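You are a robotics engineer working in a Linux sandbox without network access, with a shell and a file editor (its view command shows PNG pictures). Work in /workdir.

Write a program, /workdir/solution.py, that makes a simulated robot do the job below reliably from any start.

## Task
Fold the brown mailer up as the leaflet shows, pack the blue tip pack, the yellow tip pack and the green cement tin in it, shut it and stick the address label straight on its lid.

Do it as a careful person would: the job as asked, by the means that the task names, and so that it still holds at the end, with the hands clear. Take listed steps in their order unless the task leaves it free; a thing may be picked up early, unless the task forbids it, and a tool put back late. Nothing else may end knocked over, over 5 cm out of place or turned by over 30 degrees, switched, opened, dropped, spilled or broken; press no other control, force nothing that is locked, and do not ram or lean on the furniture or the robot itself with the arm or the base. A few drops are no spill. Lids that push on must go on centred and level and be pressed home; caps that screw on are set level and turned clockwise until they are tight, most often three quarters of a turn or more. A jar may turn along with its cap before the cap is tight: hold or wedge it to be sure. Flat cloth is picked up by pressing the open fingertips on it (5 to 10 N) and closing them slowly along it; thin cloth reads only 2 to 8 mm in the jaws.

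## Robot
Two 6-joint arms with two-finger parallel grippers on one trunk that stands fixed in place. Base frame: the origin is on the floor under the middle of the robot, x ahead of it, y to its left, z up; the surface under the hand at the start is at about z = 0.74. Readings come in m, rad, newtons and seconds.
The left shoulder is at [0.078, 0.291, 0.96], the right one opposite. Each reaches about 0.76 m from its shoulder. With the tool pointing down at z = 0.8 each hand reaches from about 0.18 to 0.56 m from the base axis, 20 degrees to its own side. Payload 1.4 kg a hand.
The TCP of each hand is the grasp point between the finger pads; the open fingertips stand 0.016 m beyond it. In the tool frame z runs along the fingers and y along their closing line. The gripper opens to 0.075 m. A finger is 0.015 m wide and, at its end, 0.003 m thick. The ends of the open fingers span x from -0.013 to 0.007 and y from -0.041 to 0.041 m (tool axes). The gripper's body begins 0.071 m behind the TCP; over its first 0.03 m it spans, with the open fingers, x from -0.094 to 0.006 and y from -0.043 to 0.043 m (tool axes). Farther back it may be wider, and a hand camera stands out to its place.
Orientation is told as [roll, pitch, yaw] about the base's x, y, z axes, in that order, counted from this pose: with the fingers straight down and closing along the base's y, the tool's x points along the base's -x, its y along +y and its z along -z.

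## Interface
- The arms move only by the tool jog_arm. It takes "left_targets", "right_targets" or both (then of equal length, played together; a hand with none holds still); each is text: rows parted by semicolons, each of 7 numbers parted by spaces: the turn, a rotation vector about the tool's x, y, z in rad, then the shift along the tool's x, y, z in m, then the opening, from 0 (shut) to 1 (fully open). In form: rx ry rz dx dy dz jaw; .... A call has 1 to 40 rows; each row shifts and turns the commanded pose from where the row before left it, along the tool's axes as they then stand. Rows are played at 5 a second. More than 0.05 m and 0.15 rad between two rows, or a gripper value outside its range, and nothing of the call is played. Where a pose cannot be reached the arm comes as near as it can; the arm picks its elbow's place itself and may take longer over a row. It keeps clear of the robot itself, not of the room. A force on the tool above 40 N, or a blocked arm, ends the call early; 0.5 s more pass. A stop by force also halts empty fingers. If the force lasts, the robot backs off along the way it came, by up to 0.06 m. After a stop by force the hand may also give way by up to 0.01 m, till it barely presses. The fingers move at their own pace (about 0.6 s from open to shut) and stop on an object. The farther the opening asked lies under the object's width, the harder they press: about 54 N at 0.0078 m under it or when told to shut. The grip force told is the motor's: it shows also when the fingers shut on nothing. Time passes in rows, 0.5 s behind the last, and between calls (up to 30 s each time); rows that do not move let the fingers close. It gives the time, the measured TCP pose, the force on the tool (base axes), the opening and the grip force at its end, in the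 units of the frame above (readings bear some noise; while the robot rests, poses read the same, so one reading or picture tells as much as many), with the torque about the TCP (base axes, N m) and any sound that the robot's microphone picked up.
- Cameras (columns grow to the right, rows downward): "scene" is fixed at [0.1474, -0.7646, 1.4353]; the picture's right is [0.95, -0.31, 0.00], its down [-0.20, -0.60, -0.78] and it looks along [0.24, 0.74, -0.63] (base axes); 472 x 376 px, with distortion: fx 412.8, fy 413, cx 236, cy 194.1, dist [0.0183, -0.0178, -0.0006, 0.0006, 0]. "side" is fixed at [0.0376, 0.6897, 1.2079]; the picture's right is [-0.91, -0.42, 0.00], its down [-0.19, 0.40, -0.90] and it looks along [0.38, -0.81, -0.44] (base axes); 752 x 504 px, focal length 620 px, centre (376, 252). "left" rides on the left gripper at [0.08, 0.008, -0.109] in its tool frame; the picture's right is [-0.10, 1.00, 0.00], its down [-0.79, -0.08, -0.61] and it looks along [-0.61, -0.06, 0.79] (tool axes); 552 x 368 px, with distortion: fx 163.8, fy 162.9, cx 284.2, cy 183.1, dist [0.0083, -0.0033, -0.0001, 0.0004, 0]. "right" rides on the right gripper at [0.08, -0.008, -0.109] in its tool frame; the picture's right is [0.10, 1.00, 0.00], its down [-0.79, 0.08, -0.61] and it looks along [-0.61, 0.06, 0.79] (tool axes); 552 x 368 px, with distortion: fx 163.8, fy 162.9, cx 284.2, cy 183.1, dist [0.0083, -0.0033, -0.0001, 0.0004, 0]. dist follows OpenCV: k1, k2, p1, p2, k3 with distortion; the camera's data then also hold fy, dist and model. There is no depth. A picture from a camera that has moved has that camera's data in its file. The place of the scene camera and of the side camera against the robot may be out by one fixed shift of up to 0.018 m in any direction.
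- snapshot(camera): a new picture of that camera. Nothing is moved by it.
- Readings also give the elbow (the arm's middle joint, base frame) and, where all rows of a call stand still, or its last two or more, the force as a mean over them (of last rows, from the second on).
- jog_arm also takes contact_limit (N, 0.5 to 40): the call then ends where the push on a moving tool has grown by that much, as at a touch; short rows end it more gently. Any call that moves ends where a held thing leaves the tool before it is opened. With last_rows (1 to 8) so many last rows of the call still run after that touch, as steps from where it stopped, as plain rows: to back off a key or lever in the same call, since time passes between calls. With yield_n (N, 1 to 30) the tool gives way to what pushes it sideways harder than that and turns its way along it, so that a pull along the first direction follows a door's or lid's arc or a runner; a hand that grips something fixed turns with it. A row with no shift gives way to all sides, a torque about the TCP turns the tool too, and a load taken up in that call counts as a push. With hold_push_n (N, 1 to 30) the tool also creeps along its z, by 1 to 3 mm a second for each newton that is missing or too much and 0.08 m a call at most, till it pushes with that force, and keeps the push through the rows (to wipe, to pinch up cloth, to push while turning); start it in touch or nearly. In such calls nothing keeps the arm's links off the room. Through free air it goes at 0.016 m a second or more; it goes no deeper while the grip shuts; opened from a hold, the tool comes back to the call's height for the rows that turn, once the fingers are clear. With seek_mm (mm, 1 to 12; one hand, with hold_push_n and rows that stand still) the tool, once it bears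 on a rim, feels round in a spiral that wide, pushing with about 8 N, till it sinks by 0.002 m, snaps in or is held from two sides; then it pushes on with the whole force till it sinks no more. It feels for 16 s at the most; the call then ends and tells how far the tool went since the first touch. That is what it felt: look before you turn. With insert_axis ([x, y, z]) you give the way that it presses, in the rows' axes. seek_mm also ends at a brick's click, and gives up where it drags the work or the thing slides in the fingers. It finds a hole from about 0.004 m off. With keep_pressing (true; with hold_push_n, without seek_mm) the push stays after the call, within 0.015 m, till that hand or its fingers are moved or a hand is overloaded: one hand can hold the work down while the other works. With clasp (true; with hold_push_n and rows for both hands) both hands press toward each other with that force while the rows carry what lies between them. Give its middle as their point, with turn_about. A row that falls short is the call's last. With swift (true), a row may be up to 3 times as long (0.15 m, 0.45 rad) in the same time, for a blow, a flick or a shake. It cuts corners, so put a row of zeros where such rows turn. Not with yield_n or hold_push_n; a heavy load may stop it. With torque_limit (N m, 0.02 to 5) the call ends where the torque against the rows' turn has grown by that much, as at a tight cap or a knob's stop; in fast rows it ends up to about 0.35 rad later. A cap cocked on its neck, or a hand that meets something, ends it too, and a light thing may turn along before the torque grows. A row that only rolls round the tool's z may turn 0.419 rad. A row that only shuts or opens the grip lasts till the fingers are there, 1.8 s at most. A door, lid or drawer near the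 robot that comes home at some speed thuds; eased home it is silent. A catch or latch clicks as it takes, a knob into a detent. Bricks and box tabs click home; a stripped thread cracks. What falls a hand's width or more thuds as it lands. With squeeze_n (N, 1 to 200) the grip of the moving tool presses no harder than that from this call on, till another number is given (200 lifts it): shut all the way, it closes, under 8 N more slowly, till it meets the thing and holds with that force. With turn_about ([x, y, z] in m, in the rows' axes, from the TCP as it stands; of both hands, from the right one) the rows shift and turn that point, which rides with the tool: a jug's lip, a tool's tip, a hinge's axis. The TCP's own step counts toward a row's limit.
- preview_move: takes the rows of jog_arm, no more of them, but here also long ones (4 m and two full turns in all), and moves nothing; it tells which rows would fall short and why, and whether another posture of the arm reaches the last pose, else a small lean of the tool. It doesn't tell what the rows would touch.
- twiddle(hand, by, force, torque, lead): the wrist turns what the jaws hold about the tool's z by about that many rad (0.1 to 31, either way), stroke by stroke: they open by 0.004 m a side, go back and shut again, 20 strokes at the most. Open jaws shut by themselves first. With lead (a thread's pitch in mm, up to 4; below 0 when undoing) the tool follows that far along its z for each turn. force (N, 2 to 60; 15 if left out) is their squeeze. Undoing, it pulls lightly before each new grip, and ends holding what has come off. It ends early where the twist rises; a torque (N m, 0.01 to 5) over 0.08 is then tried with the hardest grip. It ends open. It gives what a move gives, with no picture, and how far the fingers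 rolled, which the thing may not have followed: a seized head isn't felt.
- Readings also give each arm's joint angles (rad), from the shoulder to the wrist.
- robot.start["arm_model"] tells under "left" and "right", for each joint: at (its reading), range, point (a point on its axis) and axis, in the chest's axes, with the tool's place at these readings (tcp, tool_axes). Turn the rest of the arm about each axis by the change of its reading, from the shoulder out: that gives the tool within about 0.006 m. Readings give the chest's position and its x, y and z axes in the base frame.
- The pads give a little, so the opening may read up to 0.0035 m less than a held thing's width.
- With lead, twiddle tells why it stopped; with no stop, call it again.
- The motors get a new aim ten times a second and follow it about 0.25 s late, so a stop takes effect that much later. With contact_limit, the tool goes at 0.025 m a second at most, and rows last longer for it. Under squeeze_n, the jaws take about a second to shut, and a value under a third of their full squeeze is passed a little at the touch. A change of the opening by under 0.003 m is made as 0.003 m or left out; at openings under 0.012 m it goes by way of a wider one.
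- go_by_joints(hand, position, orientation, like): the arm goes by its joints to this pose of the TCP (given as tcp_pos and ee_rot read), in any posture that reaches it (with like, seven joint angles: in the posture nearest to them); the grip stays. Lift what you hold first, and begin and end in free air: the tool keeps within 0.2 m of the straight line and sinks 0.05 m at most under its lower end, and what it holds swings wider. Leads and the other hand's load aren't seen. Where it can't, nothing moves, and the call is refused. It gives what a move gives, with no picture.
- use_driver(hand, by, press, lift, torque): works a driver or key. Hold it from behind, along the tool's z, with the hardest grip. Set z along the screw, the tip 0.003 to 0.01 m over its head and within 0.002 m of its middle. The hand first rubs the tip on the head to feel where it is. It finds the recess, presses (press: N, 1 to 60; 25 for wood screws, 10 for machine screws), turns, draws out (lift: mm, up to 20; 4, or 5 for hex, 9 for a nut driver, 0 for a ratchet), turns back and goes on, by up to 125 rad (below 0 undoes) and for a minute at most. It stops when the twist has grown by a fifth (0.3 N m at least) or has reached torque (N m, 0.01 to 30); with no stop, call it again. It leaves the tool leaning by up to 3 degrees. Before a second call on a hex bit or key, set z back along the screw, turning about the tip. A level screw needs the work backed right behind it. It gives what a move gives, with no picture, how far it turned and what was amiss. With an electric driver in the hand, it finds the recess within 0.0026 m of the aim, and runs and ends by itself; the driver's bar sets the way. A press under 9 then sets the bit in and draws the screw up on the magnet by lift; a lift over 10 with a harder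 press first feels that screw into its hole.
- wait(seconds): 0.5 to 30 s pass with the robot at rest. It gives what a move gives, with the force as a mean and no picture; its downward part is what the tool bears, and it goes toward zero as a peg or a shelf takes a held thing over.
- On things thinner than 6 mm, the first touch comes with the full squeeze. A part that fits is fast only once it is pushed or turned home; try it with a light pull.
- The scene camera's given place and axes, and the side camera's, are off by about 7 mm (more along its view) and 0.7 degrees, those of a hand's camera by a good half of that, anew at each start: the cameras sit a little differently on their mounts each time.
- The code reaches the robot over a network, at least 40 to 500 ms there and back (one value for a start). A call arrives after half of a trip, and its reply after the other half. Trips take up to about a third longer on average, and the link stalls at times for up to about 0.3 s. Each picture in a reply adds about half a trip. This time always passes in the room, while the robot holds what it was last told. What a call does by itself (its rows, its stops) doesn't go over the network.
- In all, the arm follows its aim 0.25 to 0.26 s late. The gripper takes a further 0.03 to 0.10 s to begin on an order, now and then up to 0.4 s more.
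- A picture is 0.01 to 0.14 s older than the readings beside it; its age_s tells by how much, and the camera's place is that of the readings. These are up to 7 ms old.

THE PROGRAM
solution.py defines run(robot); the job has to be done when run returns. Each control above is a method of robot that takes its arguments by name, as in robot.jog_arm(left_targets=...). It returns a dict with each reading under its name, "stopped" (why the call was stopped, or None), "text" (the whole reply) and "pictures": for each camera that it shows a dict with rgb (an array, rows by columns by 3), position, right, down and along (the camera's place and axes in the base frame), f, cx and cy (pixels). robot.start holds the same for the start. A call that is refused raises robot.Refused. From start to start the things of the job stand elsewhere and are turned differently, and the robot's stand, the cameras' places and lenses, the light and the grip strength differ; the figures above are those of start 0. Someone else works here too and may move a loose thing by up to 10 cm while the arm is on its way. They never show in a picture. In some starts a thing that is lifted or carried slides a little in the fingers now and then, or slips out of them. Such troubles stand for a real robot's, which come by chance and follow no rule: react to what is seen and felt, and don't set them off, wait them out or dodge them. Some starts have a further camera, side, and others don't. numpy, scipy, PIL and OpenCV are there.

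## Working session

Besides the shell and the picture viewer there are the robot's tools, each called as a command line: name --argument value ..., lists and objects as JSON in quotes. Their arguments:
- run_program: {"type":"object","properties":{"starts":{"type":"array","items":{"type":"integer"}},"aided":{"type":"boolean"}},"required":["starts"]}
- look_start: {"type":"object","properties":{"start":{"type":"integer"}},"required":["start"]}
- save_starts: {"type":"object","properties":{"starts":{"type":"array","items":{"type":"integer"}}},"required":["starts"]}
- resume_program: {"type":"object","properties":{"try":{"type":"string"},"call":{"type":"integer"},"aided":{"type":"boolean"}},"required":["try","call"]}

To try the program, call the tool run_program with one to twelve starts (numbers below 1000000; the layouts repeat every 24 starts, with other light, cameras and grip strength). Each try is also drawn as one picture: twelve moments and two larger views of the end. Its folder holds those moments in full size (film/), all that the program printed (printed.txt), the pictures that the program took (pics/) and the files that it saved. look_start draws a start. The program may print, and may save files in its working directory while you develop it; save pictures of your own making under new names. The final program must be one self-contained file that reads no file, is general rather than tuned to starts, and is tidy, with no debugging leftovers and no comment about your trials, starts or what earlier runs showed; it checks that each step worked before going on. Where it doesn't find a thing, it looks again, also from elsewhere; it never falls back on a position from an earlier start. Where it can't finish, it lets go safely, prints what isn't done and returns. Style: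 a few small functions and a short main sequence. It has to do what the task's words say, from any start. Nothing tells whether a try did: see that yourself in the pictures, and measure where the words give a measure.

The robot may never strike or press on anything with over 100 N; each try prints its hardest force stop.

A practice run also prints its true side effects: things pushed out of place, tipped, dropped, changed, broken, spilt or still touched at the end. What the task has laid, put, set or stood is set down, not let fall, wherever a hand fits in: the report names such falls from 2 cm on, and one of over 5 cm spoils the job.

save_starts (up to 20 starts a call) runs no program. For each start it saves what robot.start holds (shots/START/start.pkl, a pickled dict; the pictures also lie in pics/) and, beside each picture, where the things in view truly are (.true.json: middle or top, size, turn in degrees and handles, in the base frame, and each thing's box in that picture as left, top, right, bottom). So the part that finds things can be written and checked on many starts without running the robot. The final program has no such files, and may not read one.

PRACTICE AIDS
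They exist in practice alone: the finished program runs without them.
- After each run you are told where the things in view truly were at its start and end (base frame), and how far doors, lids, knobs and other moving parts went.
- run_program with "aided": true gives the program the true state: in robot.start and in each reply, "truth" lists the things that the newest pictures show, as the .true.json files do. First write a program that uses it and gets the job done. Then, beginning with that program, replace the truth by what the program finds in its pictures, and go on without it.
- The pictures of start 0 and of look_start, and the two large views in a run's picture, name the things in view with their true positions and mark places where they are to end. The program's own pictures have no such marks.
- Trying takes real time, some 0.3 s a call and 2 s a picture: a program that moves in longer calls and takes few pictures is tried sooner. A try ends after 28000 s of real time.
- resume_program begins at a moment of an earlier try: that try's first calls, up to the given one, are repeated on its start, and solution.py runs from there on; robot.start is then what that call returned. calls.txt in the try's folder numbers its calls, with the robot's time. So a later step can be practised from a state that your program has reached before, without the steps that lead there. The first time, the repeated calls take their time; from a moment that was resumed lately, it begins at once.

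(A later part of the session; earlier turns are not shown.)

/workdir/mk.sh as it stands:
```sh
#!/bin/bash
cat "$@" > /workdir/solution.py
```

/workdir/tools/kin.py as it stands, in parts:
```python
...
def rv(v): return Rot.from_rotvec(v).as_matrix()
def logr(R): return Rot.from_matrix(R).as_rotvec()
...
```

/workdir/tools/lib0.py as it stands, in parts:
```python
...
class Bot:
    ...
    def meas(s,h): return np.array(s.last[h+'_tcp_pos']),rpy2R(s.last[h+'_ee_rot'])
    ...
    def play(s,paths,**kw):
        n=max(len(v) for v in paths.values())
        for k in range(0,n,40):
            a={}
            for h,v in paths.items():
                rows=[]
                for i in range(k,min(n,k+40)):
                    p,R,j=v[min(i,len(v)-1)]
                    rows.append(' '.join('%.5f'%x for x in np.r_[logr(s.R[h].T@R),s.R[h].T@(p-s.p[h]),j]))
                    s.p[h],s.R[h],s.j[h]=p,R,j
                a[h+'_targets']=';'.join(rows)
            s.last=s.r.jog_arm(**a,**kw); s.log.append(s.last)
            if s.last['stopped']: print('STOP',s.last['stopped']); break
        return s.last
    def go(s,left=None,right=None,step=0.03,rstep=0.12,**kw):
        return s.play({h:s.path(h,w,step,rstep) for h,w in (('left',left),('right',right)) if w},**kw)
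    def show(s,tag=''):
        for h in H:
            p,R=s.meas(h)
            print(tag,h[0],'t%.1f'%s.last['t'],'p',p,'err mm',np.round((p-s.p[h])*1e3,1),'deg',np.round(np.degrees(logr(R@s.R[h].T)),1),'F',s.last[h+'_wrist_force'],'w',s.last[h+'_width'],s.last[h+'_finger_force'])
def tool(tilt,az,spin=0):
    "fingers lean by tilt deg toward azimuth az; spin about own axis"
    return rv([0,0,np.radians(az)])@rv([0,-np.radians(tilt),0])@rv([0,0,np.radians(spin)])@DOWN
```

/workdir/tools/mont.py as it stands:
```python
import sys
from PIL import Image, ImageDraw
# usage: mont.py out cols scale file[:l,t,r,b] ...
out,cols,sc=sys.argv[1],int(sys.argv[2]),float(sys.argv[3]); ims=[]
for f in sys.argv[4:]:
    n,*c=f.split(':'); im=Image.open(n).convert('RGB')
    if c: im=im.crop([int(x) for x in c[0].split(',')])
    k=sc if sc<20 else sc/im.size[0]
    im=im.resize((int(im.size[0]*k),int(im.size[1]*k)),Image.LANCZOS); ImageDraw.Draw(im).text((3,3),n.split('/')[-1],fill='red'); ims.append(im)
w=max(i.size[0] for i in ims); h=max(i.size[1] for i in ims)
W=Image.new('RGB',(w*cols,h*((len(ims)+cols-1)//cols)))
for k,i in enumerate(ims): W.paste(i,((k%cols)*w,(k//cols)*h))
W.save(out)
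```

View /workdir/v/a.png

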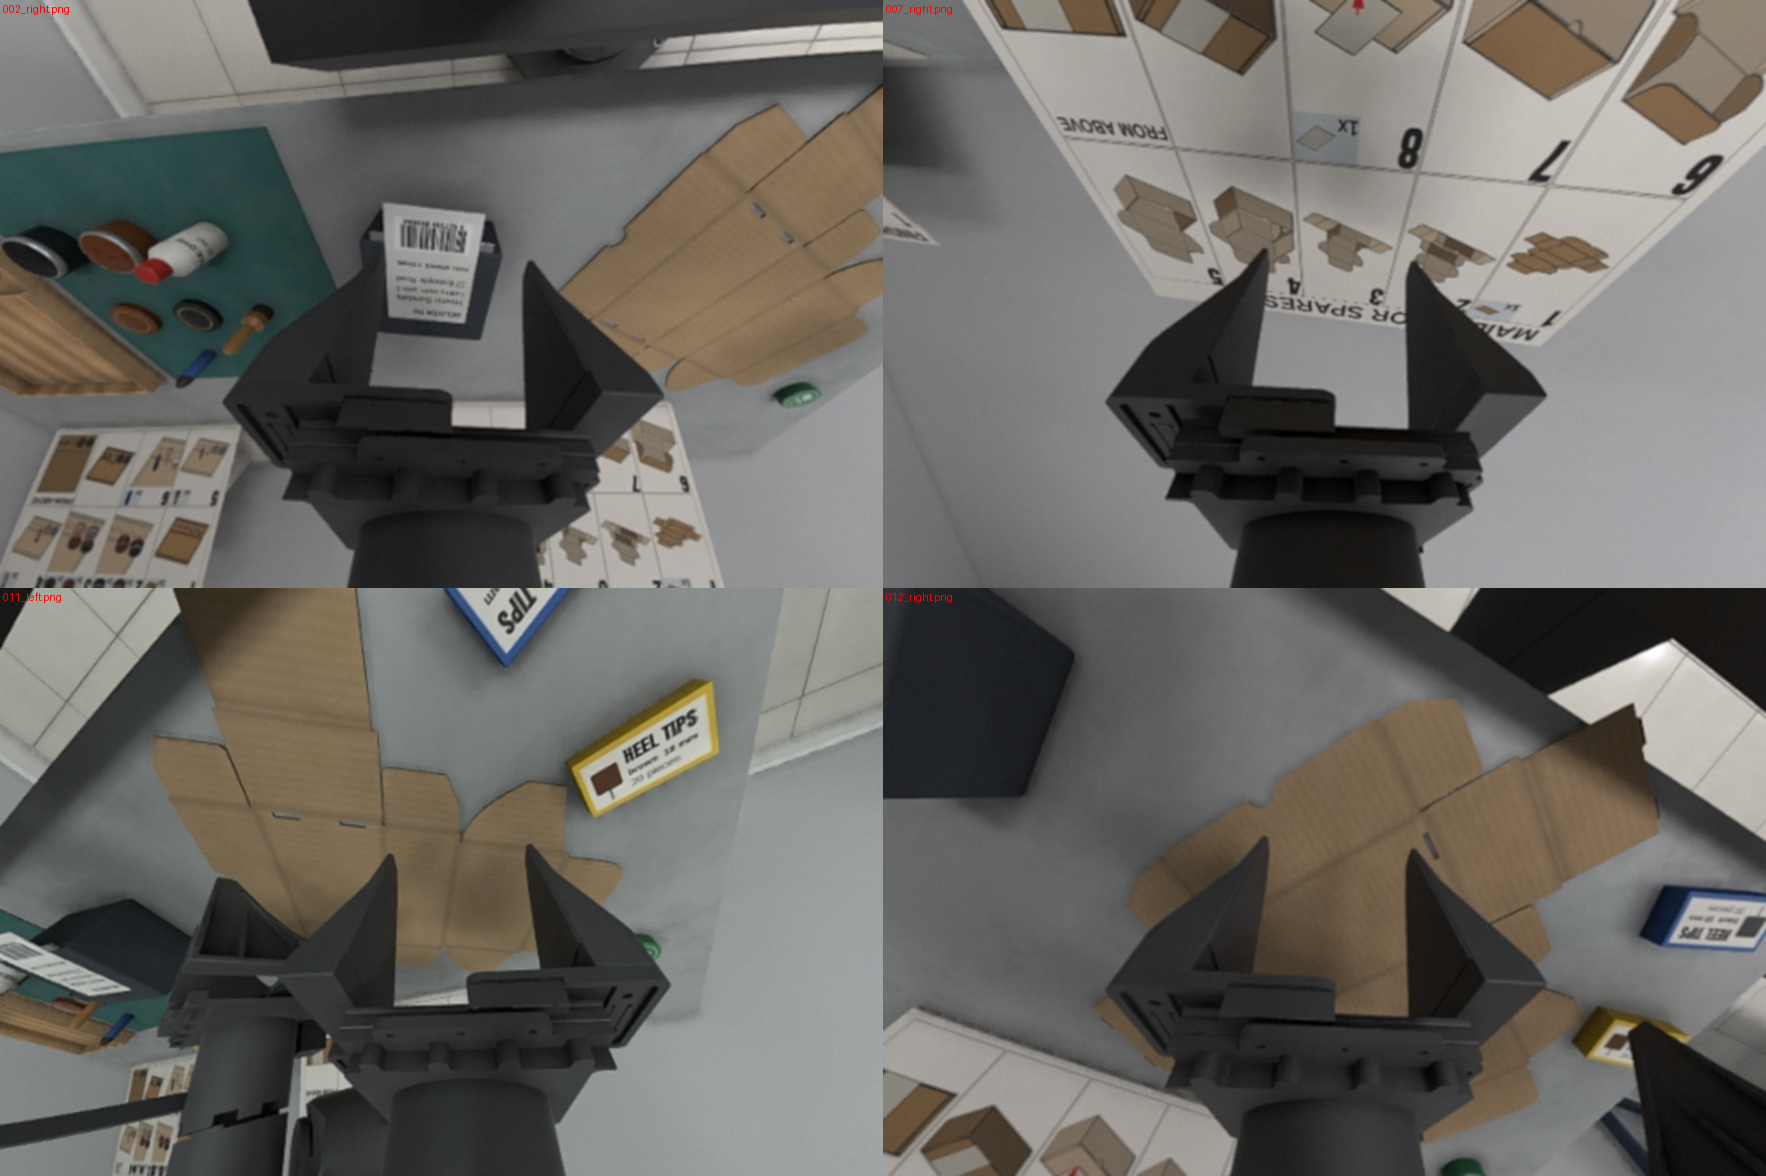

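View /workdir/v/b.png

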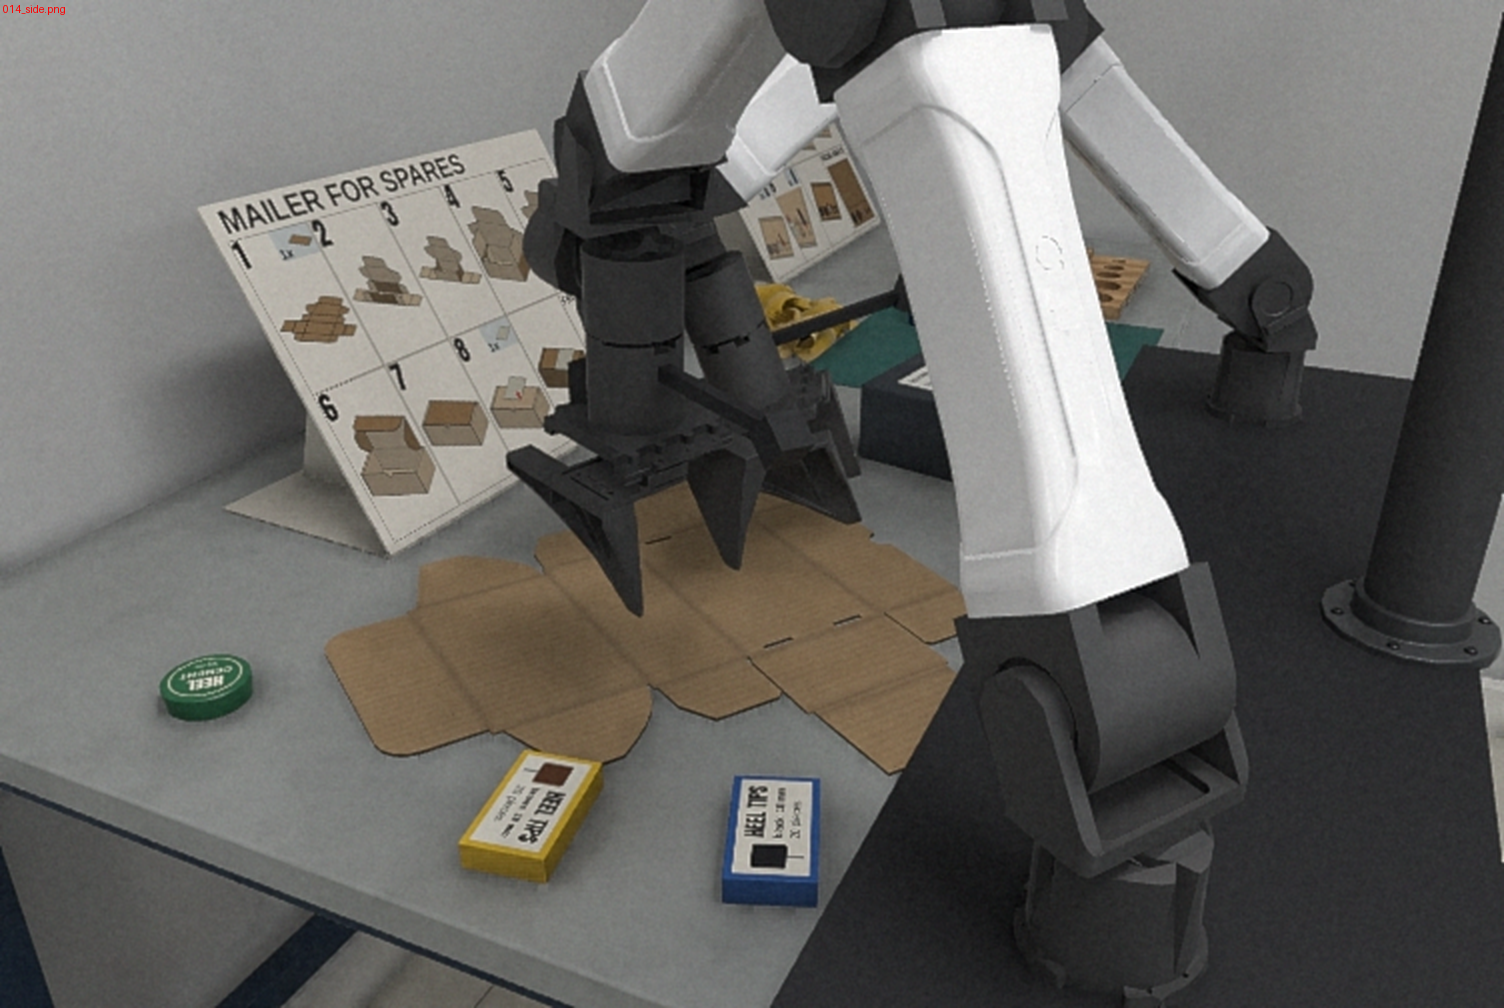

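```bash
cd /workdir; cat >> tools/lib0.py <<'E'
def truth(r,name):
    for t in r.get('truth',[]):
        if t['name']==name: return t
def angles(r):
    return {t['name'][13:]:t['now'] for t in r.get('truth',[]) if 'now' in t}
class Frame:
    def __init__(s,t):
        s.c=np.array([t['centre'][0],t['centre'][1],0.74]); s.a=t['yaw']; s.R=rv([0,0,np.radians(s.a)])
    def __call__(s,u,v,z): return s.c+s.R@[u,v,z]
    def inv(s,p): return (p-s.c)@s.R
TIP=np.array([0,0,0.016])
def at(p,R,j=None,tip=TIP): return (np.array(p)-R@tip,R,j)
E
cat > exp/e2.py <<'E'
def run(robot):
    b=Bot(robot); M=Frame(truth(robot.start,'brown mailer'))
    RR=tool(20,40); RL=tool(20,M.a+90)
    b.go(left=[at(M(-0.05,-0.15,0.2),RL,0),at(M(-0.05,-0.15,0.03),RL,0)],right=[at(M(0.07,0.03,0.2),RR,0),at(M(0.07,0.03,0.03),RR,0)])
    for z in np.arange(0.02,-0.025,-0.005):
        b.go(left=[at(M(-0.05,-0.15,z),RL,0)],right=[at(M(0.07,0.03,z),RR,0)])
        print('z',round(z,3),[ (M.inv(b.meas(h)[0]+b.meas(h)[1]@TIP),b.last[h+'_wrist_force']) for h in H])
    print(angles(b.last))
    for c in ('left','side'): r=robot.snapshot(camera=c)
    b.go(left=[at(M(-0.05,-0.15,0.02),RL,0)]); b.show()
    r=b.go(left=[at(M(-0.05,-0.15,-0.03),RL,0)],contact_limit=2,step=0.004); b.show(); print(r['text'][:300])
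    b.go(left=[(None,)]*2); b.show()
E
./mk.sh tools/kin.py tools/lib0.py exp/e2.py
```

```text
(no output)
```

run_program --starts '[11]' --aided true

```text
start 11: the program ran to its end; ended at 17 s after 15 calls; force stops 0; side effects: none; picture: runs/004_start11/film.png
truly, at the start (base frame, m): brown mailer middle [0.421, -0.001, 0.741], turned -98.0 degrees; blue tip pack middle [0.369, 0.274, 0.749], turned -116.0 degrees; brown mailer inside top [0.425, -0.001, 0.743], turned -98.0 degrees; yellow tip pack middle [0.551, 0.285, 0.749], turned 166.0 degrees; green cement tin middle [0.632, 0.184, 0.748], turned 66.0 degrees; address label middle [0.54, -0.367, 0.815], turned -99.0 degrees; brown mailer right front ear middle [0.313, -0.107, 0.741], turned to -0.0 degrees (shut 90.0, open 0.0); brown mailer right outer wall middle [0.402, -0.135, 0.741], turned to -0.0 degrees (shut 90.0, open 0.0); brown mailer right wall top middle [0.396, -0.174, 0.741], turned to 0.0 degrees (shut 90.0, open 0.0); brown mailer right inner wall middle [0.391, -0.213, 0.741], turned to 0.0 degrees (shut 90.0, open 0.0); brown mailer front wall middle [0.329, 0.012, 0.741], turned to -0.0 degrees (shut 90.0, open 0.0); brown mailer right back ear middle [0.495, -0.133, 0.741], turned to 0.0 degrees (shut 90.0, open 0.0); brown mailer back wall middle [0.513, -0.014, 0.741], turned to -0.0 degrees (shut 90.0, open 0.0); brown mailer left front ear middle [0.347, 0.131, 0.741], turned to -0.0 degrees (shut 90.0, open 0.0); brown mailer right lid wing middle [0.587, -0.139, 0.741], turned to 0.0 degrees (shut 90.0, open 0.0); brown mailer left outer wall middle [0.439, 0.133, 0.741], turned to -0.0 degrees (shut 90.0, open 0.0)
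truly, at the end (base frame, m): brown mailer middle [0.421, -0.001, 0.742], turned -98.0 degrees; blue tip pack middle [0.369, 0.274, 0.749], turned -116.0 degrees; brown mailer inside top [0.425, -0.001, 0.743], turned -98.0 degrees; yellow tip pack middle [0.551, 0.285, 0.749], turned 166.0 degrees; green cement tin middle [0.632, 0.184, 0.748], turned 66.0 degrees; address label middle [0.54, -0.367, 0.815], turned -99.0 degrees; brown mailer right outer wall middle [0.402, -0.134, 0.742], turned to -0.0 degrees (shut 90.0, open 0.0); brown mailer right back ear middle [0.495, -0.133, 0.742], turned to 0.0 degrees (shut 90.0, open 0.0); brown mailer back wall middle [0.513, -0.014, 0.741], turned to -0.0 degrees (shut 90.0, open 0.0); brown mailer right wall top middle [0.397, -0.174, 0.742], turned to -0.0 degrees (shut 90.0, open 0.0); brown mailer front wall middle [0.329, 0.012, 0.742], turned to 0.0 degrees (shut 90.0, open 0.0); brown mailer left front ear middle [0.347, 0.131, 0.742], turned to 0.0 degrees (shut 90.0, open 0.0); brown mailer right front ear middle [0.313, -0.107, 0.742], turned to 0.0 degrees (shut 90.0, open 0.0); brown mailer right inner wall middle [0.391, -0.213, 0.741], turned to -0.0 degrees (shut 90.0, open 0.0); brown mailer right lid wing middle [0.587, -0.139, 0.742], turned to 0.0 degrees (shut 90.0, open 0.0); brown mailer lid middle [0.603, -0.026, 0.742], turned to 0.0 degrees (shut 90.0, open 0.0)
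truly, parts that move: brown mailer right front ear turns from 90 (shut) to 0 (open) degrees: -0 at the start, -0 to -0 on the way, 0 at the end; brown mailer right outer wall turns from 90 (shut) to 0 (open) degrees: -0 at the start, -0 to -0 on the way, -0 at the end; brown mailer right wall top turns from 90 (shut) to 0 (open) degrees: 0 at the start, 0 to 0 on the way, -0 at the end; brown mailer right inner wall turns from 90 (shut) to 0 (open) degrees: 0 at the start, 0 to 0 on the way, -0 at the end; brown mailer front wall turns from 90 (shut) to 0 (open) degrees: -0 at the start, -0 to -0 on the way, 0 at the end; brown mailer right back ear turns from 90 (shut) to 0 (open) degrees: 0 at the start, 0 to 0 on the way, 0 at the end; brown mailer back wall turns from 90 (shut) to 0 (open) degrees: -0 at the start, -0 to -0 on the way, -0 at the end; brown mailer left front ear turns from 90 (shut) to 0 (open) degrees: -0 at the start, -0 to -0 on the way, 0 at the end
z 0.02 [(array([-0.0467, -0.1491,  0.039 ]), [-0.4, -0.2, 0.7]), (array([0.0687, 0.0302, 0.0232]), [1.0, 1.0, 2.0])]
z 0.015 [(array([-0.046 , -0.15  ,  0.0381]), [2.0, -2.7, -1.6]), (array([0.0693, 0.0304, 0.0184]), [-1.0, -0.6, 1.1])]
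z 0.01 [(array([-0.0469, -0.1493,  0.0382]), [-0.2, -0.4, 1.2]), (array([0.0685, 0.0312, 0.0134]), [-0.8, -0.2, 1.7])]
z 0.005 [(array([-0.0469, -0.1493,  0.0381]), [0.1, -0.3, 0.3]), (array([0.0687, 0.0311, 0.0084]), [0.1, 0.4, 1.3])]
z -0.0 [(array([-0.0469, -0.1493,  0.0381]), [0.2, -0.3, 0.1]), (array([0.0687, 0.0315, 0.0063]), [-0.8, -0.3, 3.7])]
z -0.005 [(array([-0.047 , -0.1494,  0.0381]), [-0.3, -0.8, 0.6]), (array([0.0687, 0.0314, 0.0058]), [-1.1, -0.6, 7.4])]
z -0.01 [(array([-0.047 , -0.1495,  0.0381]), [0.4, 0.6, 0.8]), (array([0.0682, 0.0312, 0.0058]), [-2.5, -0.7, 8.0])]
z -0.015 [(array([-0.047 , -0.1495,  0.0381]), [0.4, -0.7, 0.6]), (array([0.0682, 0.0312, 0.0054]), [-3.6, -2.0, 9.3])]
z -0.02 [(array([-0.047 , -0.1495,  0.038 ]), [0.1, -0.9, 0.6]), (array([0.0682, 0.0312, 0.005 ]), [-4.8, -3.0, 12.8])]
{'right outer wall': 0.0, 'right back ear': 0.0, 'front wall': -0.0, 'left front ear': -0.0, 'back wall': 0.0, 'right wall top': 0.0, 'right front ear': 0.0, 'right inner wall': -0.0, 'right lid wing': 0.0, 'lid': -0.0}
 l t14.3 p [0.2722 0.0703 0.8295] err mm [-1.8  0.1 54.5] deg [0.1 0.4 0.1] F [-0.1, 0.4, -1.8] w 0.0 40.4
 r t14.3 p [ 0.4381 -0.0764  0.7601] err mm [ 1.3  1.6 25.1] deg [-0.  -0.3 -0.4] F [-4.1, -2.1, 13.6] w 0.0 40.0
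STOP stopped in row 2 (left hand): the force on the tool changed by as much as was asked; the commanded pose now lies on the row's line, as far along as the tool got
 l t15.4 p [0.2731 0.0686 0.8295] err mm [ -0.9  -1.6 104.5] deg [-0.3  0.   0.1] F [1.3, -1.0, 0.4] w 0.0 40.6
 r t15.4 p [ 0.437  -0.077   0.7622] err mm [ 0.2  1.  27.2] deg [-0.3  0.  -0.4] F [1.0, 1.5, 0.2] w 0.0 40.3
t: 15.4
left_tcp_pos: [0.2731, 0.0686, 0.8295]
left_ee_rot: [-0.005, -0.349, -0.136]
left_wrist_force: [1.3, -1.0, 0.4]
left_ft_torque: [-0.03, 0.0, -0.03]
left_width: 0.0
left_finger_force: 40.6
left_joint angles: [0.855, 0.216, 0.0, 2.211, 0.443, 1.794, 0.689]
left_elbow: [0.1101, 0.2419, 1.2182]

 l t16.5 p [0.2734 0.0688 0.8294] err mm [ -0.6  -1.4 104.4] deg [-0.3  0.   0.2] F [-0.1, -0.1, 0.4] w 0.0 40.5
 r t16.5 p [ 0.4375 -0.0765  0.7622] err mm [ 0.7  1.5 27.2] deg [-0.1 -0.1 -0.4] F [0.0, 1.8, 1.3] w 0.0 40.4
```

```bash
cd /workdir; P=runs/004_start11/pics; ls $P; python3 tools/mont.py v/a.png 2 800 $P/*1_left.png $P/01*_side.png runs/004_start11/film/11*.png
```

```text
000_left.json
000_left.png
000_right.json
000_right.png
000_scene.json
000_scene.png
000_side.json
000_side.png
013_left.json
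013_left.png
014_side.json
014_side.pngTraceback (most recent call last):
  File "/workdir/tools/mont.py", line 6, in <module>
    n,*c=f.split(':'); im=Image.open(n).convert('RGB')
                          ~~~~~~~~~~^^^
    fp = builtins.open(filename, "rb")
FileNotFoundError: [Errno 2] No such file or directory: 'runs/004_start11/pics/*1_left.png'
```

View /workdir/v/a.png

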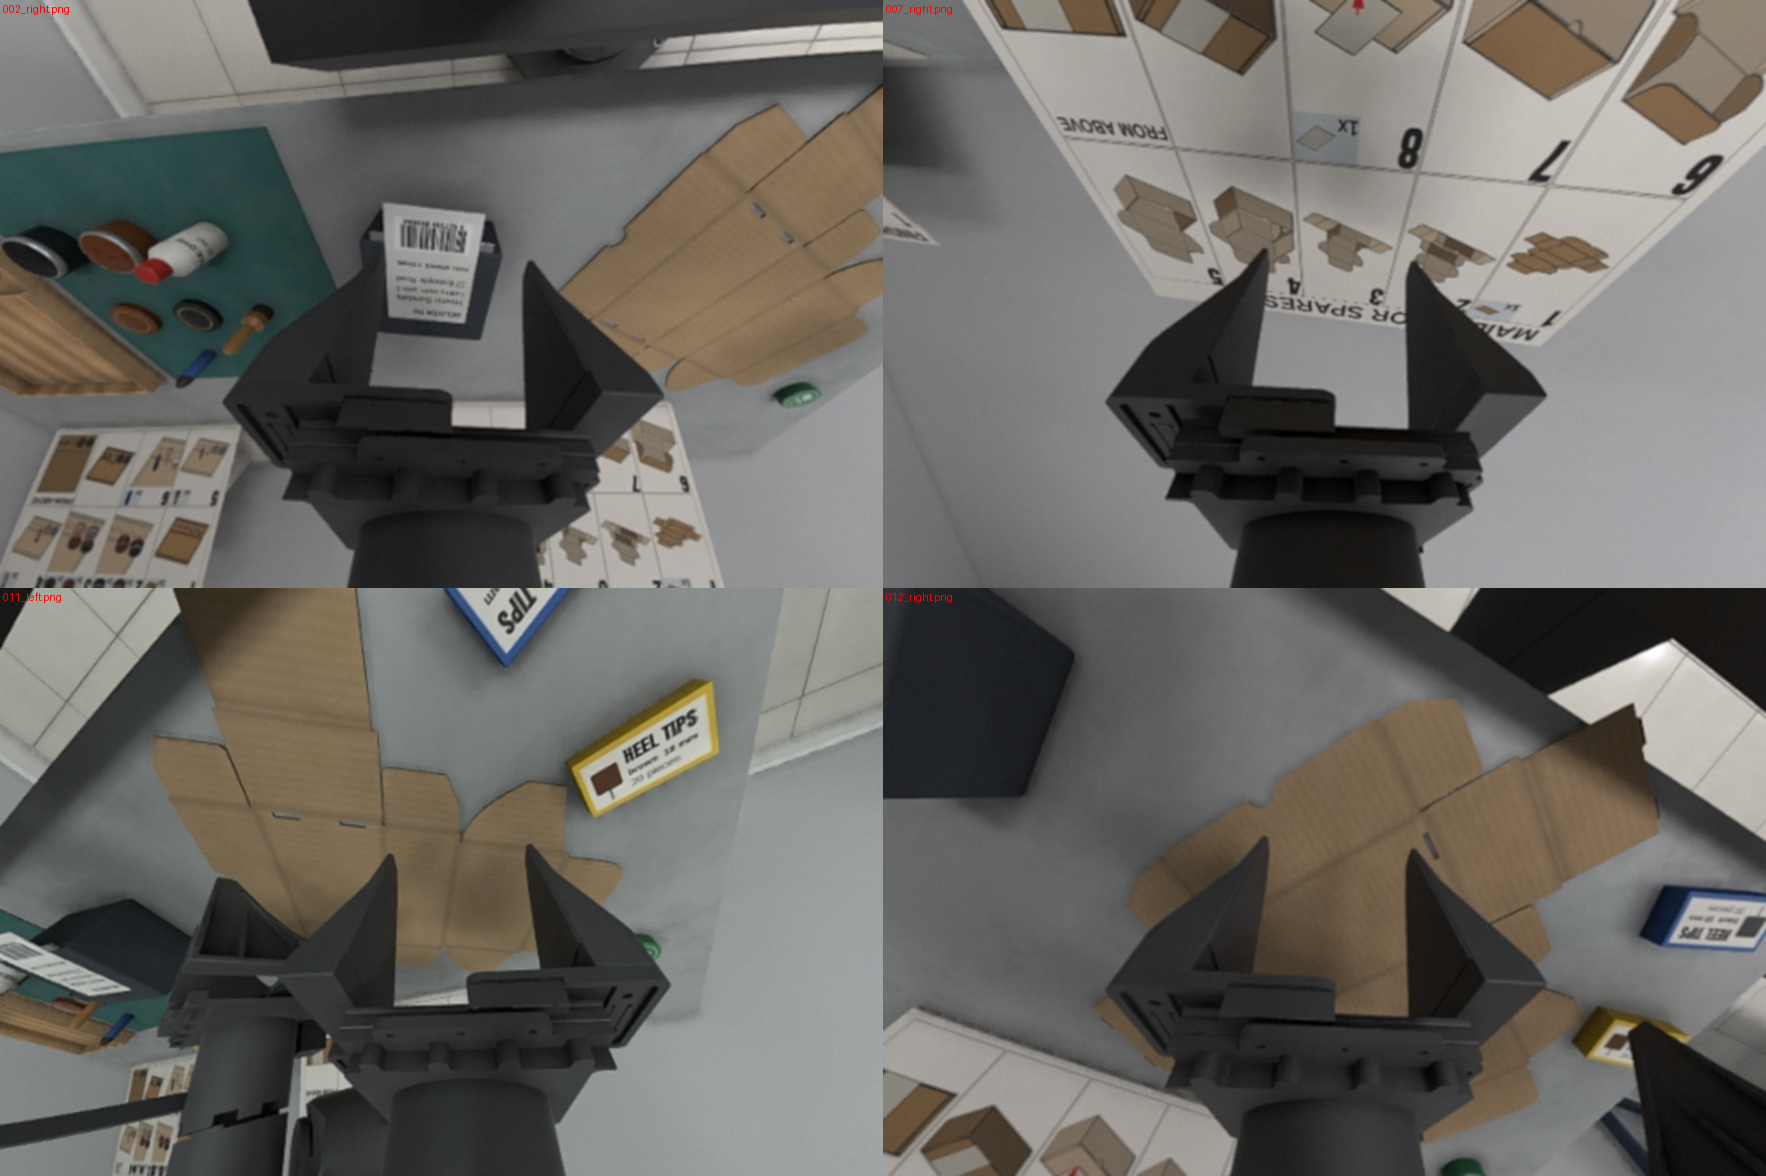

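```bash
cd /workdir; P=runs/004_start11/pics; python3 tools/mont.py v/a.png 2 600 $P/013_left.png $P/014_side.png runs/004_start11/film/11*.png
```

```text
(no output)
```

View /workdir/v/a.png

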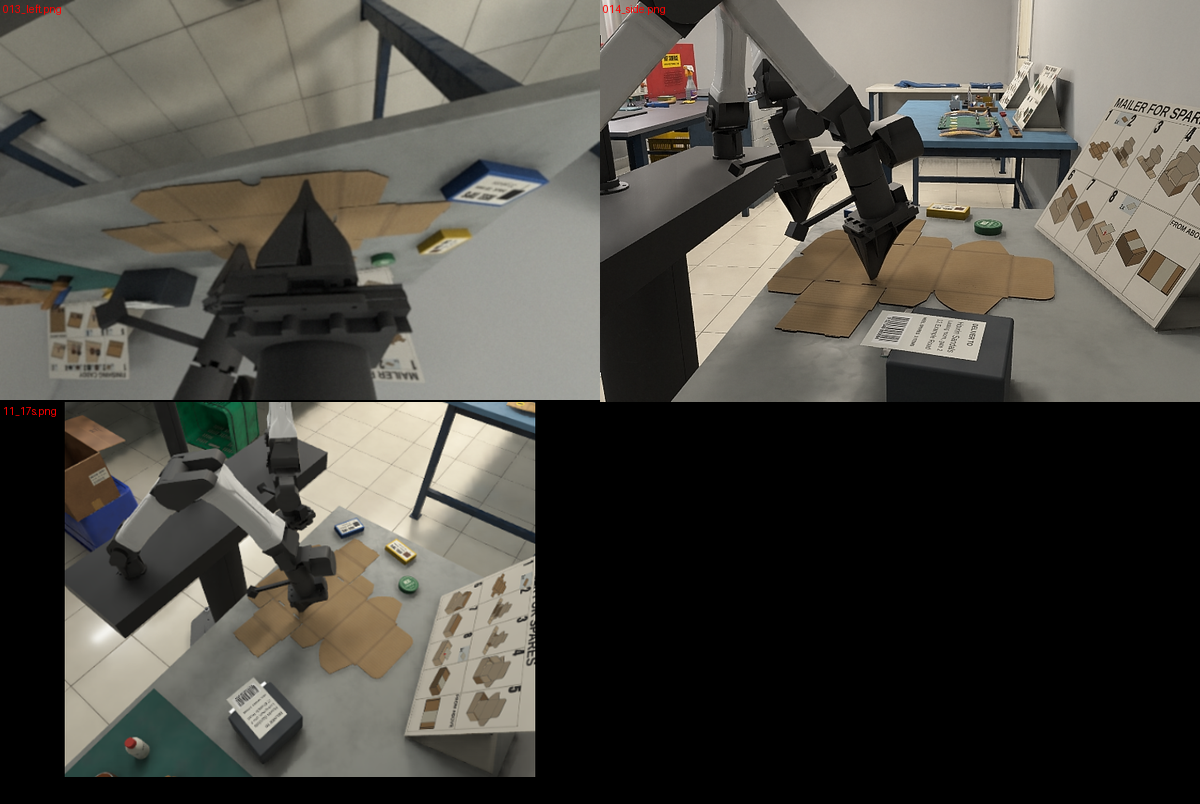

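```bash
cd /workdir; cat >> tools/lib0.py <<'E'
def notes(r):
    return ' // '.join(l for l in r['text'].split('\n') if l and not l.startswith(('t:','left_','right_','chest','left joints','right joints')))
def preview(b,h,poses):
    p,R=b.p[h],b.R[h]; rows=[]
    for p1,R1,j in poses:
        rows.append(' '.join('%.5f'%x for x in np.r_[logr(R.T@R1),R.T@(p1-p),j])); p,R=p1,R1
    return b.r.preview_move(**{h+'_targets':';'.join(rows)})
E
cat > exp/e3.py <<'E'
def run(robot):
    b=Bot(robot); M=Frame(truth(robot.start,'brown mailer'))
    RR=tool(20,40); RL=tool(20,M.a+90)
    r=b.go(left=[at(M(-0.05,-0.15,0.2),RL,0),at(M(-0.05,-0.15,0.03),RL,0)],right=[at(M(0.07,0.03,0.2),RR,0),at(M(0.07,0.03,0.03),RR,0)])
    print(notes(r)); b.show()
    b=Bot(robot); b.last=r
    for h in H: b.p[h],b.R[h]=b.meas(h); b.j[h]=0
    b.go(left=[([0.35,0.3,0.9],tool(0,0))],right=[([0.3,-0.45,1.0],tool(0,0))])
    for R,z in ((tool(0,0),0.76),(tool(0,0),0.85),(tool(20,0),0.76),(tool(40,0),0.76),(tool(0,90),0.76)):
        r=preview(b,'left',[(np.array([0.35,0.1,z]),R,0)]+[(np.array([0.35-0.01*i,0.1,z]),R,0) for i in range(1,22)])
        print(list(r)); print(r['text'][:900])
E
./mk.sh tools/kin.py tools/lib0.py exp/e3.py
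```

```text
(no output)
```

run_program --starts '[11]' --aided true

```text
start 11: the program ran to its end; ended at 10 s after 7 calls; force stops 0; side effects: none; picture: runs/005_start11/film.png
truly, at the start (base frame, m): brown mailer middle [0.421, -0.001, 0.741], turned -98.0 degrees; blue tip pack middle [0.369, 0.274, 0.749], turned -116.0 degrees; brown mailer inside top [0.425, -0.001, 0.743], turned -98.0 degrees; yellow tip pack middle [0.551, 0.285, 0.749], turned 166.0 degrees; green cement tin middle [0.632, 0.184, 0.748], turned 66.0 degrees; address label middle [0.54, -0.367, 0.815], turned -99.0 degrees; brown mailer right front ear middle [0.313, -0.107, 0.741], turned to -0.0 degrees (shut 90.0, open 0.0); brown mailer right outer wall middle [0.402, -0.135, 0.741], turned to -0.0 degrees (shut 90.0, open 0.0); brown mailer right wall top middle [0.396, -0.174, 0.741], turned to 0.0 degrees (shut 90.0, open 0.0); brown mailer right inner wall middle [0.391, -0.213, 0.741], turned to 0.0 degrees (shut 90.0, open 0.0); brown mailer front wall middle [0.329, 0.012, 0.741], turned to -0.0 degrees (shut 90.0, open 0.0); brown mailer right back ear middle [0.495, -0.133, 0.741], turned to 0.0 degrees (shut 90.0, open 0.0); brown mailer back wall middle [0.513, -0.014, 0.741], turned to -0.0 degrees (shut 90.0, open 0.0); brown mailer left front ear middle [0.347, 0.131, 0.741], turned to -0.0 degrees (shut 90.0, open 0.0); brown mailer right lid wing middle [0.587, -0.139, 0.741], turned to 0.0 degrees (shut 90.0, open 0.0); brown mailer left outer wall middle [0.439, 0.133, 0.741], turned to -0.0 degrees (shut 90.0, open 0.0)
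truly, at the end (base frame, m): brown mailer middle [0.421, -0.001, 0.741], turned -98.0 degrees; blue tip pack middle [0.369, 0.274, 0.749], turned -116.0 degrees; brown mailer inside top [0.425, -0.001, 0.743], turned -98.0 degrees; yellow tip pack middle [0.551, 0.285, 0.749], turned 166.0 degrees; green cement tin middle [0.632, 0.184, 0.748], turned 66.0 degrees; address label middle [0.54, -0.367, 0.815], turned -99.0 degrees; brown mailer left inner wall middle [0.45, 0.211, 0.741], turned to 0.0 degrees (shut 90.0, open 0.0); brown mailer left wall top middle [0.445, 0.172, 0.741], turned to 0.0 degrees (shut 90.0, open 0.0); brown mailer left front ear middle [0.347, 0.131, 0.741], turned to -0.0 degrees (shut 90.0, open 0.0); brown mailer left outer wall middle [0.439, 0.133, 0.741], turned to -0.0 degrees (shut 90.0, open 0.0); white dye bottle middle [0.385, -0.58, 0.782], turned -90.0 degrees; brown mailer left back ear middle [0.528, 0.105, 0.741], turned to 0.0 degrees (shut 90.0, open 0.0); dauber brush middle [0.495, -0.58, 0.778], turned 90.0 degrees; brown mailer front wall middle [0.329, 0.012, 0.741], turned to -0.0 degrees (shut 90.0, open 0.0); brown polish tin middle [0.385, -0.67, 0.757], turned 90.0 degrees; label feeder middle [0.565, -0.371, 0.777], turned -99.0 degrees
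truly, parts that move: brown mailer right front ear turns from 90 (shut) to 0 (open) degrees: -0 at the start, -0 to -0 on the way, -0 at the end; brown mailer right outer wall turns from 90 (shut) to 0 (open) degrees: -0 at the start, -0 to -0 on the way, -0 at the end; brown mailer right wall top turns from 90 (shut) to 0 (open) degrees: 0 at the start, 0 to 0 on the way, 0 at the end; brown mailer right inner wall turns from 90 (shut) to 0 (open) degrees: 0 at the start, 0 to 0 on the way, 0 at the end; brown mailer front wall turns from 90 (shut) to 0 (open) degrees: -0 at the start, -0 to -0 on the way, -0 at the end; brown mailer right back ear turns from 90 (shut) to 0 (open) degrees: 0 at the start, 0 to 0 on the way, 0 at the end; brown mailer back wall turns from 90 (shut) to 0 (open) degrees: -0 at the start, -0 to -0 on the way, -0 at the end; brown mailer left front ear turns from 90 (shut) to 0 (open) degrees: -0 at the start, -0 to -0 on the way, -0 at the end
left hand out of reach, approached as far as the arm can: row 23 (row 23: the arm would meet the robot's body; short by 0.007 m and 0.0 rad)
 l t5.2 p [0.2744 0.0669 0.794 ] err mm [ 0.4 -3.3  9. ] deg [-0.5 -0.   0.3] F [0.0, -0.2, 1.8] w 0.0 39.8
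 r t5.2 p [ 0.4364 -0.0775  0.7881] err mm [-0.4  0.5  3.1] deg [-0.1 -0.2 -0.5] F [-0.7, 0.5, 0.7] w 0.0 40.1
['stopped', 'text', 'left hand would fall short', 'truth', 'pictures']
left hand would fall short: row 20, 21, 22 (row 20: the arm would meet the robot's body; short by 0.011 m and 0.0 rad; no clear posture reaches the last pose from here)
['stopped', 'text', 'left hand would fall short', 'truth', 'pictures']
left hand would fall short: row 20, 21, 22 (row 20: the arm would meet the robot's body; short by 0.011 m and 0.0 rad; no clear posture reaches the last pose from here)
['stopped', 'text', 'left hand would fall short', 'truth', 'pictures']
left hand would fall short: row 7, 8, 9, 10, 11, 12, 13, 14, 15, 16, 17, 18, 19, 20, 21, 22 (row 7: the arm would meet the robot's body; short by 0.012 m and 0.0 rad; no clear posture reaches the last pose from here)
['stopped', 'text', 'left hand would fall short', 'truth', 'pictures']
left hand would fall short: row 5, 6, 7, 8, 9, 10, 11, 12, 13, 14, 15, 16, 17, 18, 19, 20, 21, 22 (row 5: the arm would meet the robot's body; short by 0.01 m and 0.0 rad; no clear posture reaches the last pose from here)
['stopped', 'text', 'left hand would fall short', 'truth', 'pictures']
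left hand would fall short: row 3, 4, 5, 6, 7, 8, 9, 10, 11, 12, 13, 14, 15, 16, 17, 18, 19, 20, 21, 22 (row 3: joint 6 at its end (1 is at the shoulder); short by 0.011 m and 0.0 rad; no clear posture reaches the last pose from here)
```

```bash
cd /workdir
python3 - <<'E'
import re
s=open('/workdir/tools/lib0.py').read()
s=s.replace("if s.last['stopped']: print('STOP',s.last['stopped']); break","if notes(s.last): print('NOTE',notes(s.last)[:200])\n            if s.last['stopped']: break")
open('/workdir/tools/lib0.py','w').write(s)
E
cat > exp/e4.py <<'E'
def run(robot):
    b=Bot(robot); M=Frame(truth(robot.start,'brown mailer'))
    RR=tool(25,45); RL=tool(10,M.a+90)
    def st(tag):
        a=angles(b.last); m=truth(b.last,'brown mailer')
        print(tag,'tip',M.inv(b.meas('left')[0]+b.meas('left')[1]@TIP),b.last['left_wrist_force'],a.get('front wall'),m and (m['centre'],m['yaw'],m['tilt']))
    b.go(left=[at(M(-0.05,-0.145,0.2),RL,0),at(M(-0.05,-0.145,0.03),RL,0)],right=[at(M(0.085,0.035,0.2),RR,0),at(M(0.085,0.035,0.03),RR,0)])
    b.go(left=[at(M(-0.05,-0.145,-0.006),RL,0)],right=[at(M(0.085,0.035,-0.018),RR,0)],step=0.008); st('down')
    b.go(left=[at(M(-0.05,-0.118,-0.003),RL,0)],step=0.005); st('push')
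    for c in ('left','side'): r=robot.snapshot(camera=c)
    def arc(a,r=0.06): return at(M(-0.05,-0.0563-r*np.cos(np.radians(a)),r*np.sin(np.radians(a))),RL,0)
    for a in (5,10,20,30,45):
        b.go(left=[arc(a)],step=0.005); st(a)
    for c in ('left','side'): r=robot.snapshot(camera=c)
    b.go(left=[arc(20,0.1)],step=0.01); st('back')
E
./mk.sh tools/kin.py tools/lib0.py exp/e4.py
```

```text
(no output)
```

run_program --starts '[11]' --aided true

```text
start 11: the program ran to its end; ended at 17 s after 13 calls; force stops 0; side effects: parcel is still touched; picture: runs/006_start11/film.png
truly, at the start (base frame, m): brown mailer middle [0.421, -0.001, 0.741], turned -98.0 degrees; blue tip pack middle [0.369, 0.274, 0.749], turned -116.0 degrees; brown mailer inside top [0.425, -0.001, 0.743], turned -98.0 degrees; yellow tip pack middle [0.551, 0.285, 0.749], turned 166.0 degrees; green cement tin middle [0.632, 0.184, 0.748], turned 66.0 degrees; address label middle [0.54, -0.367, 0.815], turned -99.0 degrees; brown mailer right front ear middle [0.313, -0.107, 0.741], turned to -0.0 degrees (shut 90.0, open 0.0); brown mailer right outer wall middle [0.402, -0.135, 0.741], turned to -0.0 degrees (shut 90.0, open 0.0); brown mailer right wall top middle [0.396, -0.174, 0.741], turned to 0.0 degrees (shut 90.0, open 0.0); brown mailer right inner wall middle [0.391, -0.213, 0.741], turned to 0.0 degrees (shut 90.0, open 0.0); brown mailer front wall middle [0.329, 0.012, 0.741], turned to -0.0 degrees (shut 90.0, open 0.0); brown mailer right back ear middle [0.495, -0.133, 0.741], turned to 0.0 degrees (shut 90.0, open 0.0); brown mailer back wall middle [0.513, -0.014, 0.741], turned to -0.0 degrees (shut 90.0, open 0.0); brown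 mailer left front ear middle [0.347, 0.131, 0.741], turned to -0.0 degrees (shut 90.0, open 0.0); brown mailer right lid wing middle [0.587, -0.139, 0.741], turned to 0.0 degrees (shut 90.0, open 0.0); brown mailer left outer wall middle [0.439, 0.133, 0.741], turned to -0.0 degrees (shut 90.0, open 0.0)
truly, at the end (base frame, m): brown mailer middle [0.431, 0.001, 0.741], turned -102.0 degrees; blue tip pack middle [0.369, 0.274, 0.749], turned -116.0 degrees; brown mailer inside top [0.435, 0.001, 0.743], turned -102.0 degrees; yellow tip pack middle [0.551, 0.285, 0.749], turned 166.0 degrees; green cement tin middle [0.632, 0.184, 0.748], turned 66.0 degrees; address label middle [0.54, -0.367, 0.815], turned -99.0 degrees; brown mailer right outer wall middle [0.404, -0.131, 0.741], turned to 0.0 degrees (shut 90.0, open 0.0); brown mailer right back ear middle [0.497, -0.135, 0.742], turned to 0.0 degrees (shut 90.0, open 0.0); brown mailer right wall top middle [0.396, -0.17, 0.741], turned to 0.0 degrees (shut 90.0, open 0.0); brown mailer front wall middle [0.34, 0.02, 0.742], turned to -0.0 degrees (shut 90.0, open 0.0); brown mailer back wall middle [0.522, -0.017, 0.741], turned to 0.0 degrees (shut 90.0, open 0.0); brown mailer left front ear middle [0.365, 0.137, 0.742], turned to 0.0 degrees (shut 90.0, open 0.0); brown mailer right front ear middle [0.317, -0.098, 0.742], turned to 0.0 degrees (shut 90.0, open 0.0); brown mailer right inner wall middle [0.388, -0.208, 0.742], turned to 0.0 degrees (shut 90.0, open 0.0); brown mailer right lid wing middle [0.588, -0.147, 0.742], turned to 0.0 degrees (shut 90.0, open 0.0); brown mailer lid middle [0.612, -0.035, 0.741], turned to -0.0 degrees (shut 90.0, open 0.0)
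truly, parts that move: brown mailer right front ear turns from 90 (shut) to 0 (open) degrees: -0 at the start, -0 to -0 on the way, 0 at the end; brown mailer right outer wall turns from 90 (shut) to 0 (open) degrees: -0 at the start, -0 to -0 on the way, 0 at the end; brown mailer right wall top turns from 90 (shut) to 0 (open) degrees: 0 at the start, 0 to 0 on the way, 0 at the end; brown mailer right inner wall turns from 90 (shut) to 0 (open) degrees: 0 at the start, 0 to 0 on the way, 0 at the end; brown mailer front wall turns from 90 (shut) to 0 (open) degrees: -0 at the start, -0 to -0 on the way, -0 at the end; brown mailer right back ear turns from 90 (shut) to 0 (open) degrees: 0 at the start, 0 to 0 on the way, 0 at the end; brown mailer back wall turns from 90 (shut) to 0 (open) degrees: -0 at the start, -0 to -0 on the way, 0 at the end; brown mailer left front ear turns from 90 (shut) to 0 (open) degrees: -0 at the start, -0 to -0 on the way, 0 at the end
NOTE left hand out of reach, approached as far as the arm can: row 5 (row 5: the arm would meet the robot's body; short by 0.007 m and 0.0 rad)
down tip [-0.0474 -0.1432  0.0038] [-0.1, 0.1, 1.6] 0.0 ([0.421, -0.001, 0.741], -98.0, 0)
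push tip [-0.048  -0.1204  0.0055] [-4.4, 2.8, 2.1] -0.0 ([0.431, 0.001, 0.742], -102.0, 0)
5 tip [-0.0496 -0.1187  0.0094] [0.2, -2.0, -3.4] -0.0 ([0.431, 0.001, 0.742], -102.0, 0)
10 tip [-0.0491 -0.1169  0.0143] [0.0, 1.5, -1.2] -0.0 ([0.431, 0.001, 0.742], -102.0, 0)
20 tip [-0.0491 -0.1145  0.0246] [-0.4, -0.6, -1.7] -0.0 ([0.431, 0.001, 0.742], -102.0, 0)
30 tip [-0.0491 -0.1103  0.0338] [0.5, 0.1, -1.4] -0.0 ([0.431, 0.001, 0.742], -102.0, 0)
45 tip [-0.0492 -0.1001  0.0466] [-1.8, 0.8, -1.0] -0.0 ([0.431, 0.001, 0.741], -102.0, 0)
back tip [-0.0505 -0.1499  0.0406] [2.1, -1.5, -0.9] -0.0 ([0.431, 0.001, 0.741], -102.0, 0)
```

```bash
cd /workdir; cat > exp/e5.py <<'E'
def run(robot):
    b=Bot(robot); c=robot.start['pictures']['side']
    p=c['position']+0.3*c['along']; print(p,c['along'])
    az=np.degrees(np.arctan2(c['along'][1],c['along'][0]))
    tl=np.degrees(np.arcsin(-c['along'][2]))
    Rc=np.array([-c['along'],-c['right'],c['down']]).T
    print(np.linalg.det(Rc))
    p=p+0.04*c['down']
    out=[]
    for k,(sp,j) in enumerate(((0,1),(90,1),(180,1),(90,0))):
        R=Rc@rv([0,0,np.radians(sp)])
        if np.linalg.det(R)<0: R=R@np.diag([1,-1,1])
        b.go(right=[(p+[0,0,0.0],R,j)],left=[([0.3,0.3,1.0],None,0)]); b.show()
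        r=robot.snapshot(camera='side'); r2=robot.snapshot(camera='right'); out.append((b.meas('right'),r['pictures']['side'],r2['pictures']['right'],b.last['right_width']))
    pickle.dump(out,open('grip.pkl','wb'))
E
./mk.sh tools/kin.py tools/lib0.py exp/e5.py
```

```text
(no output)
```

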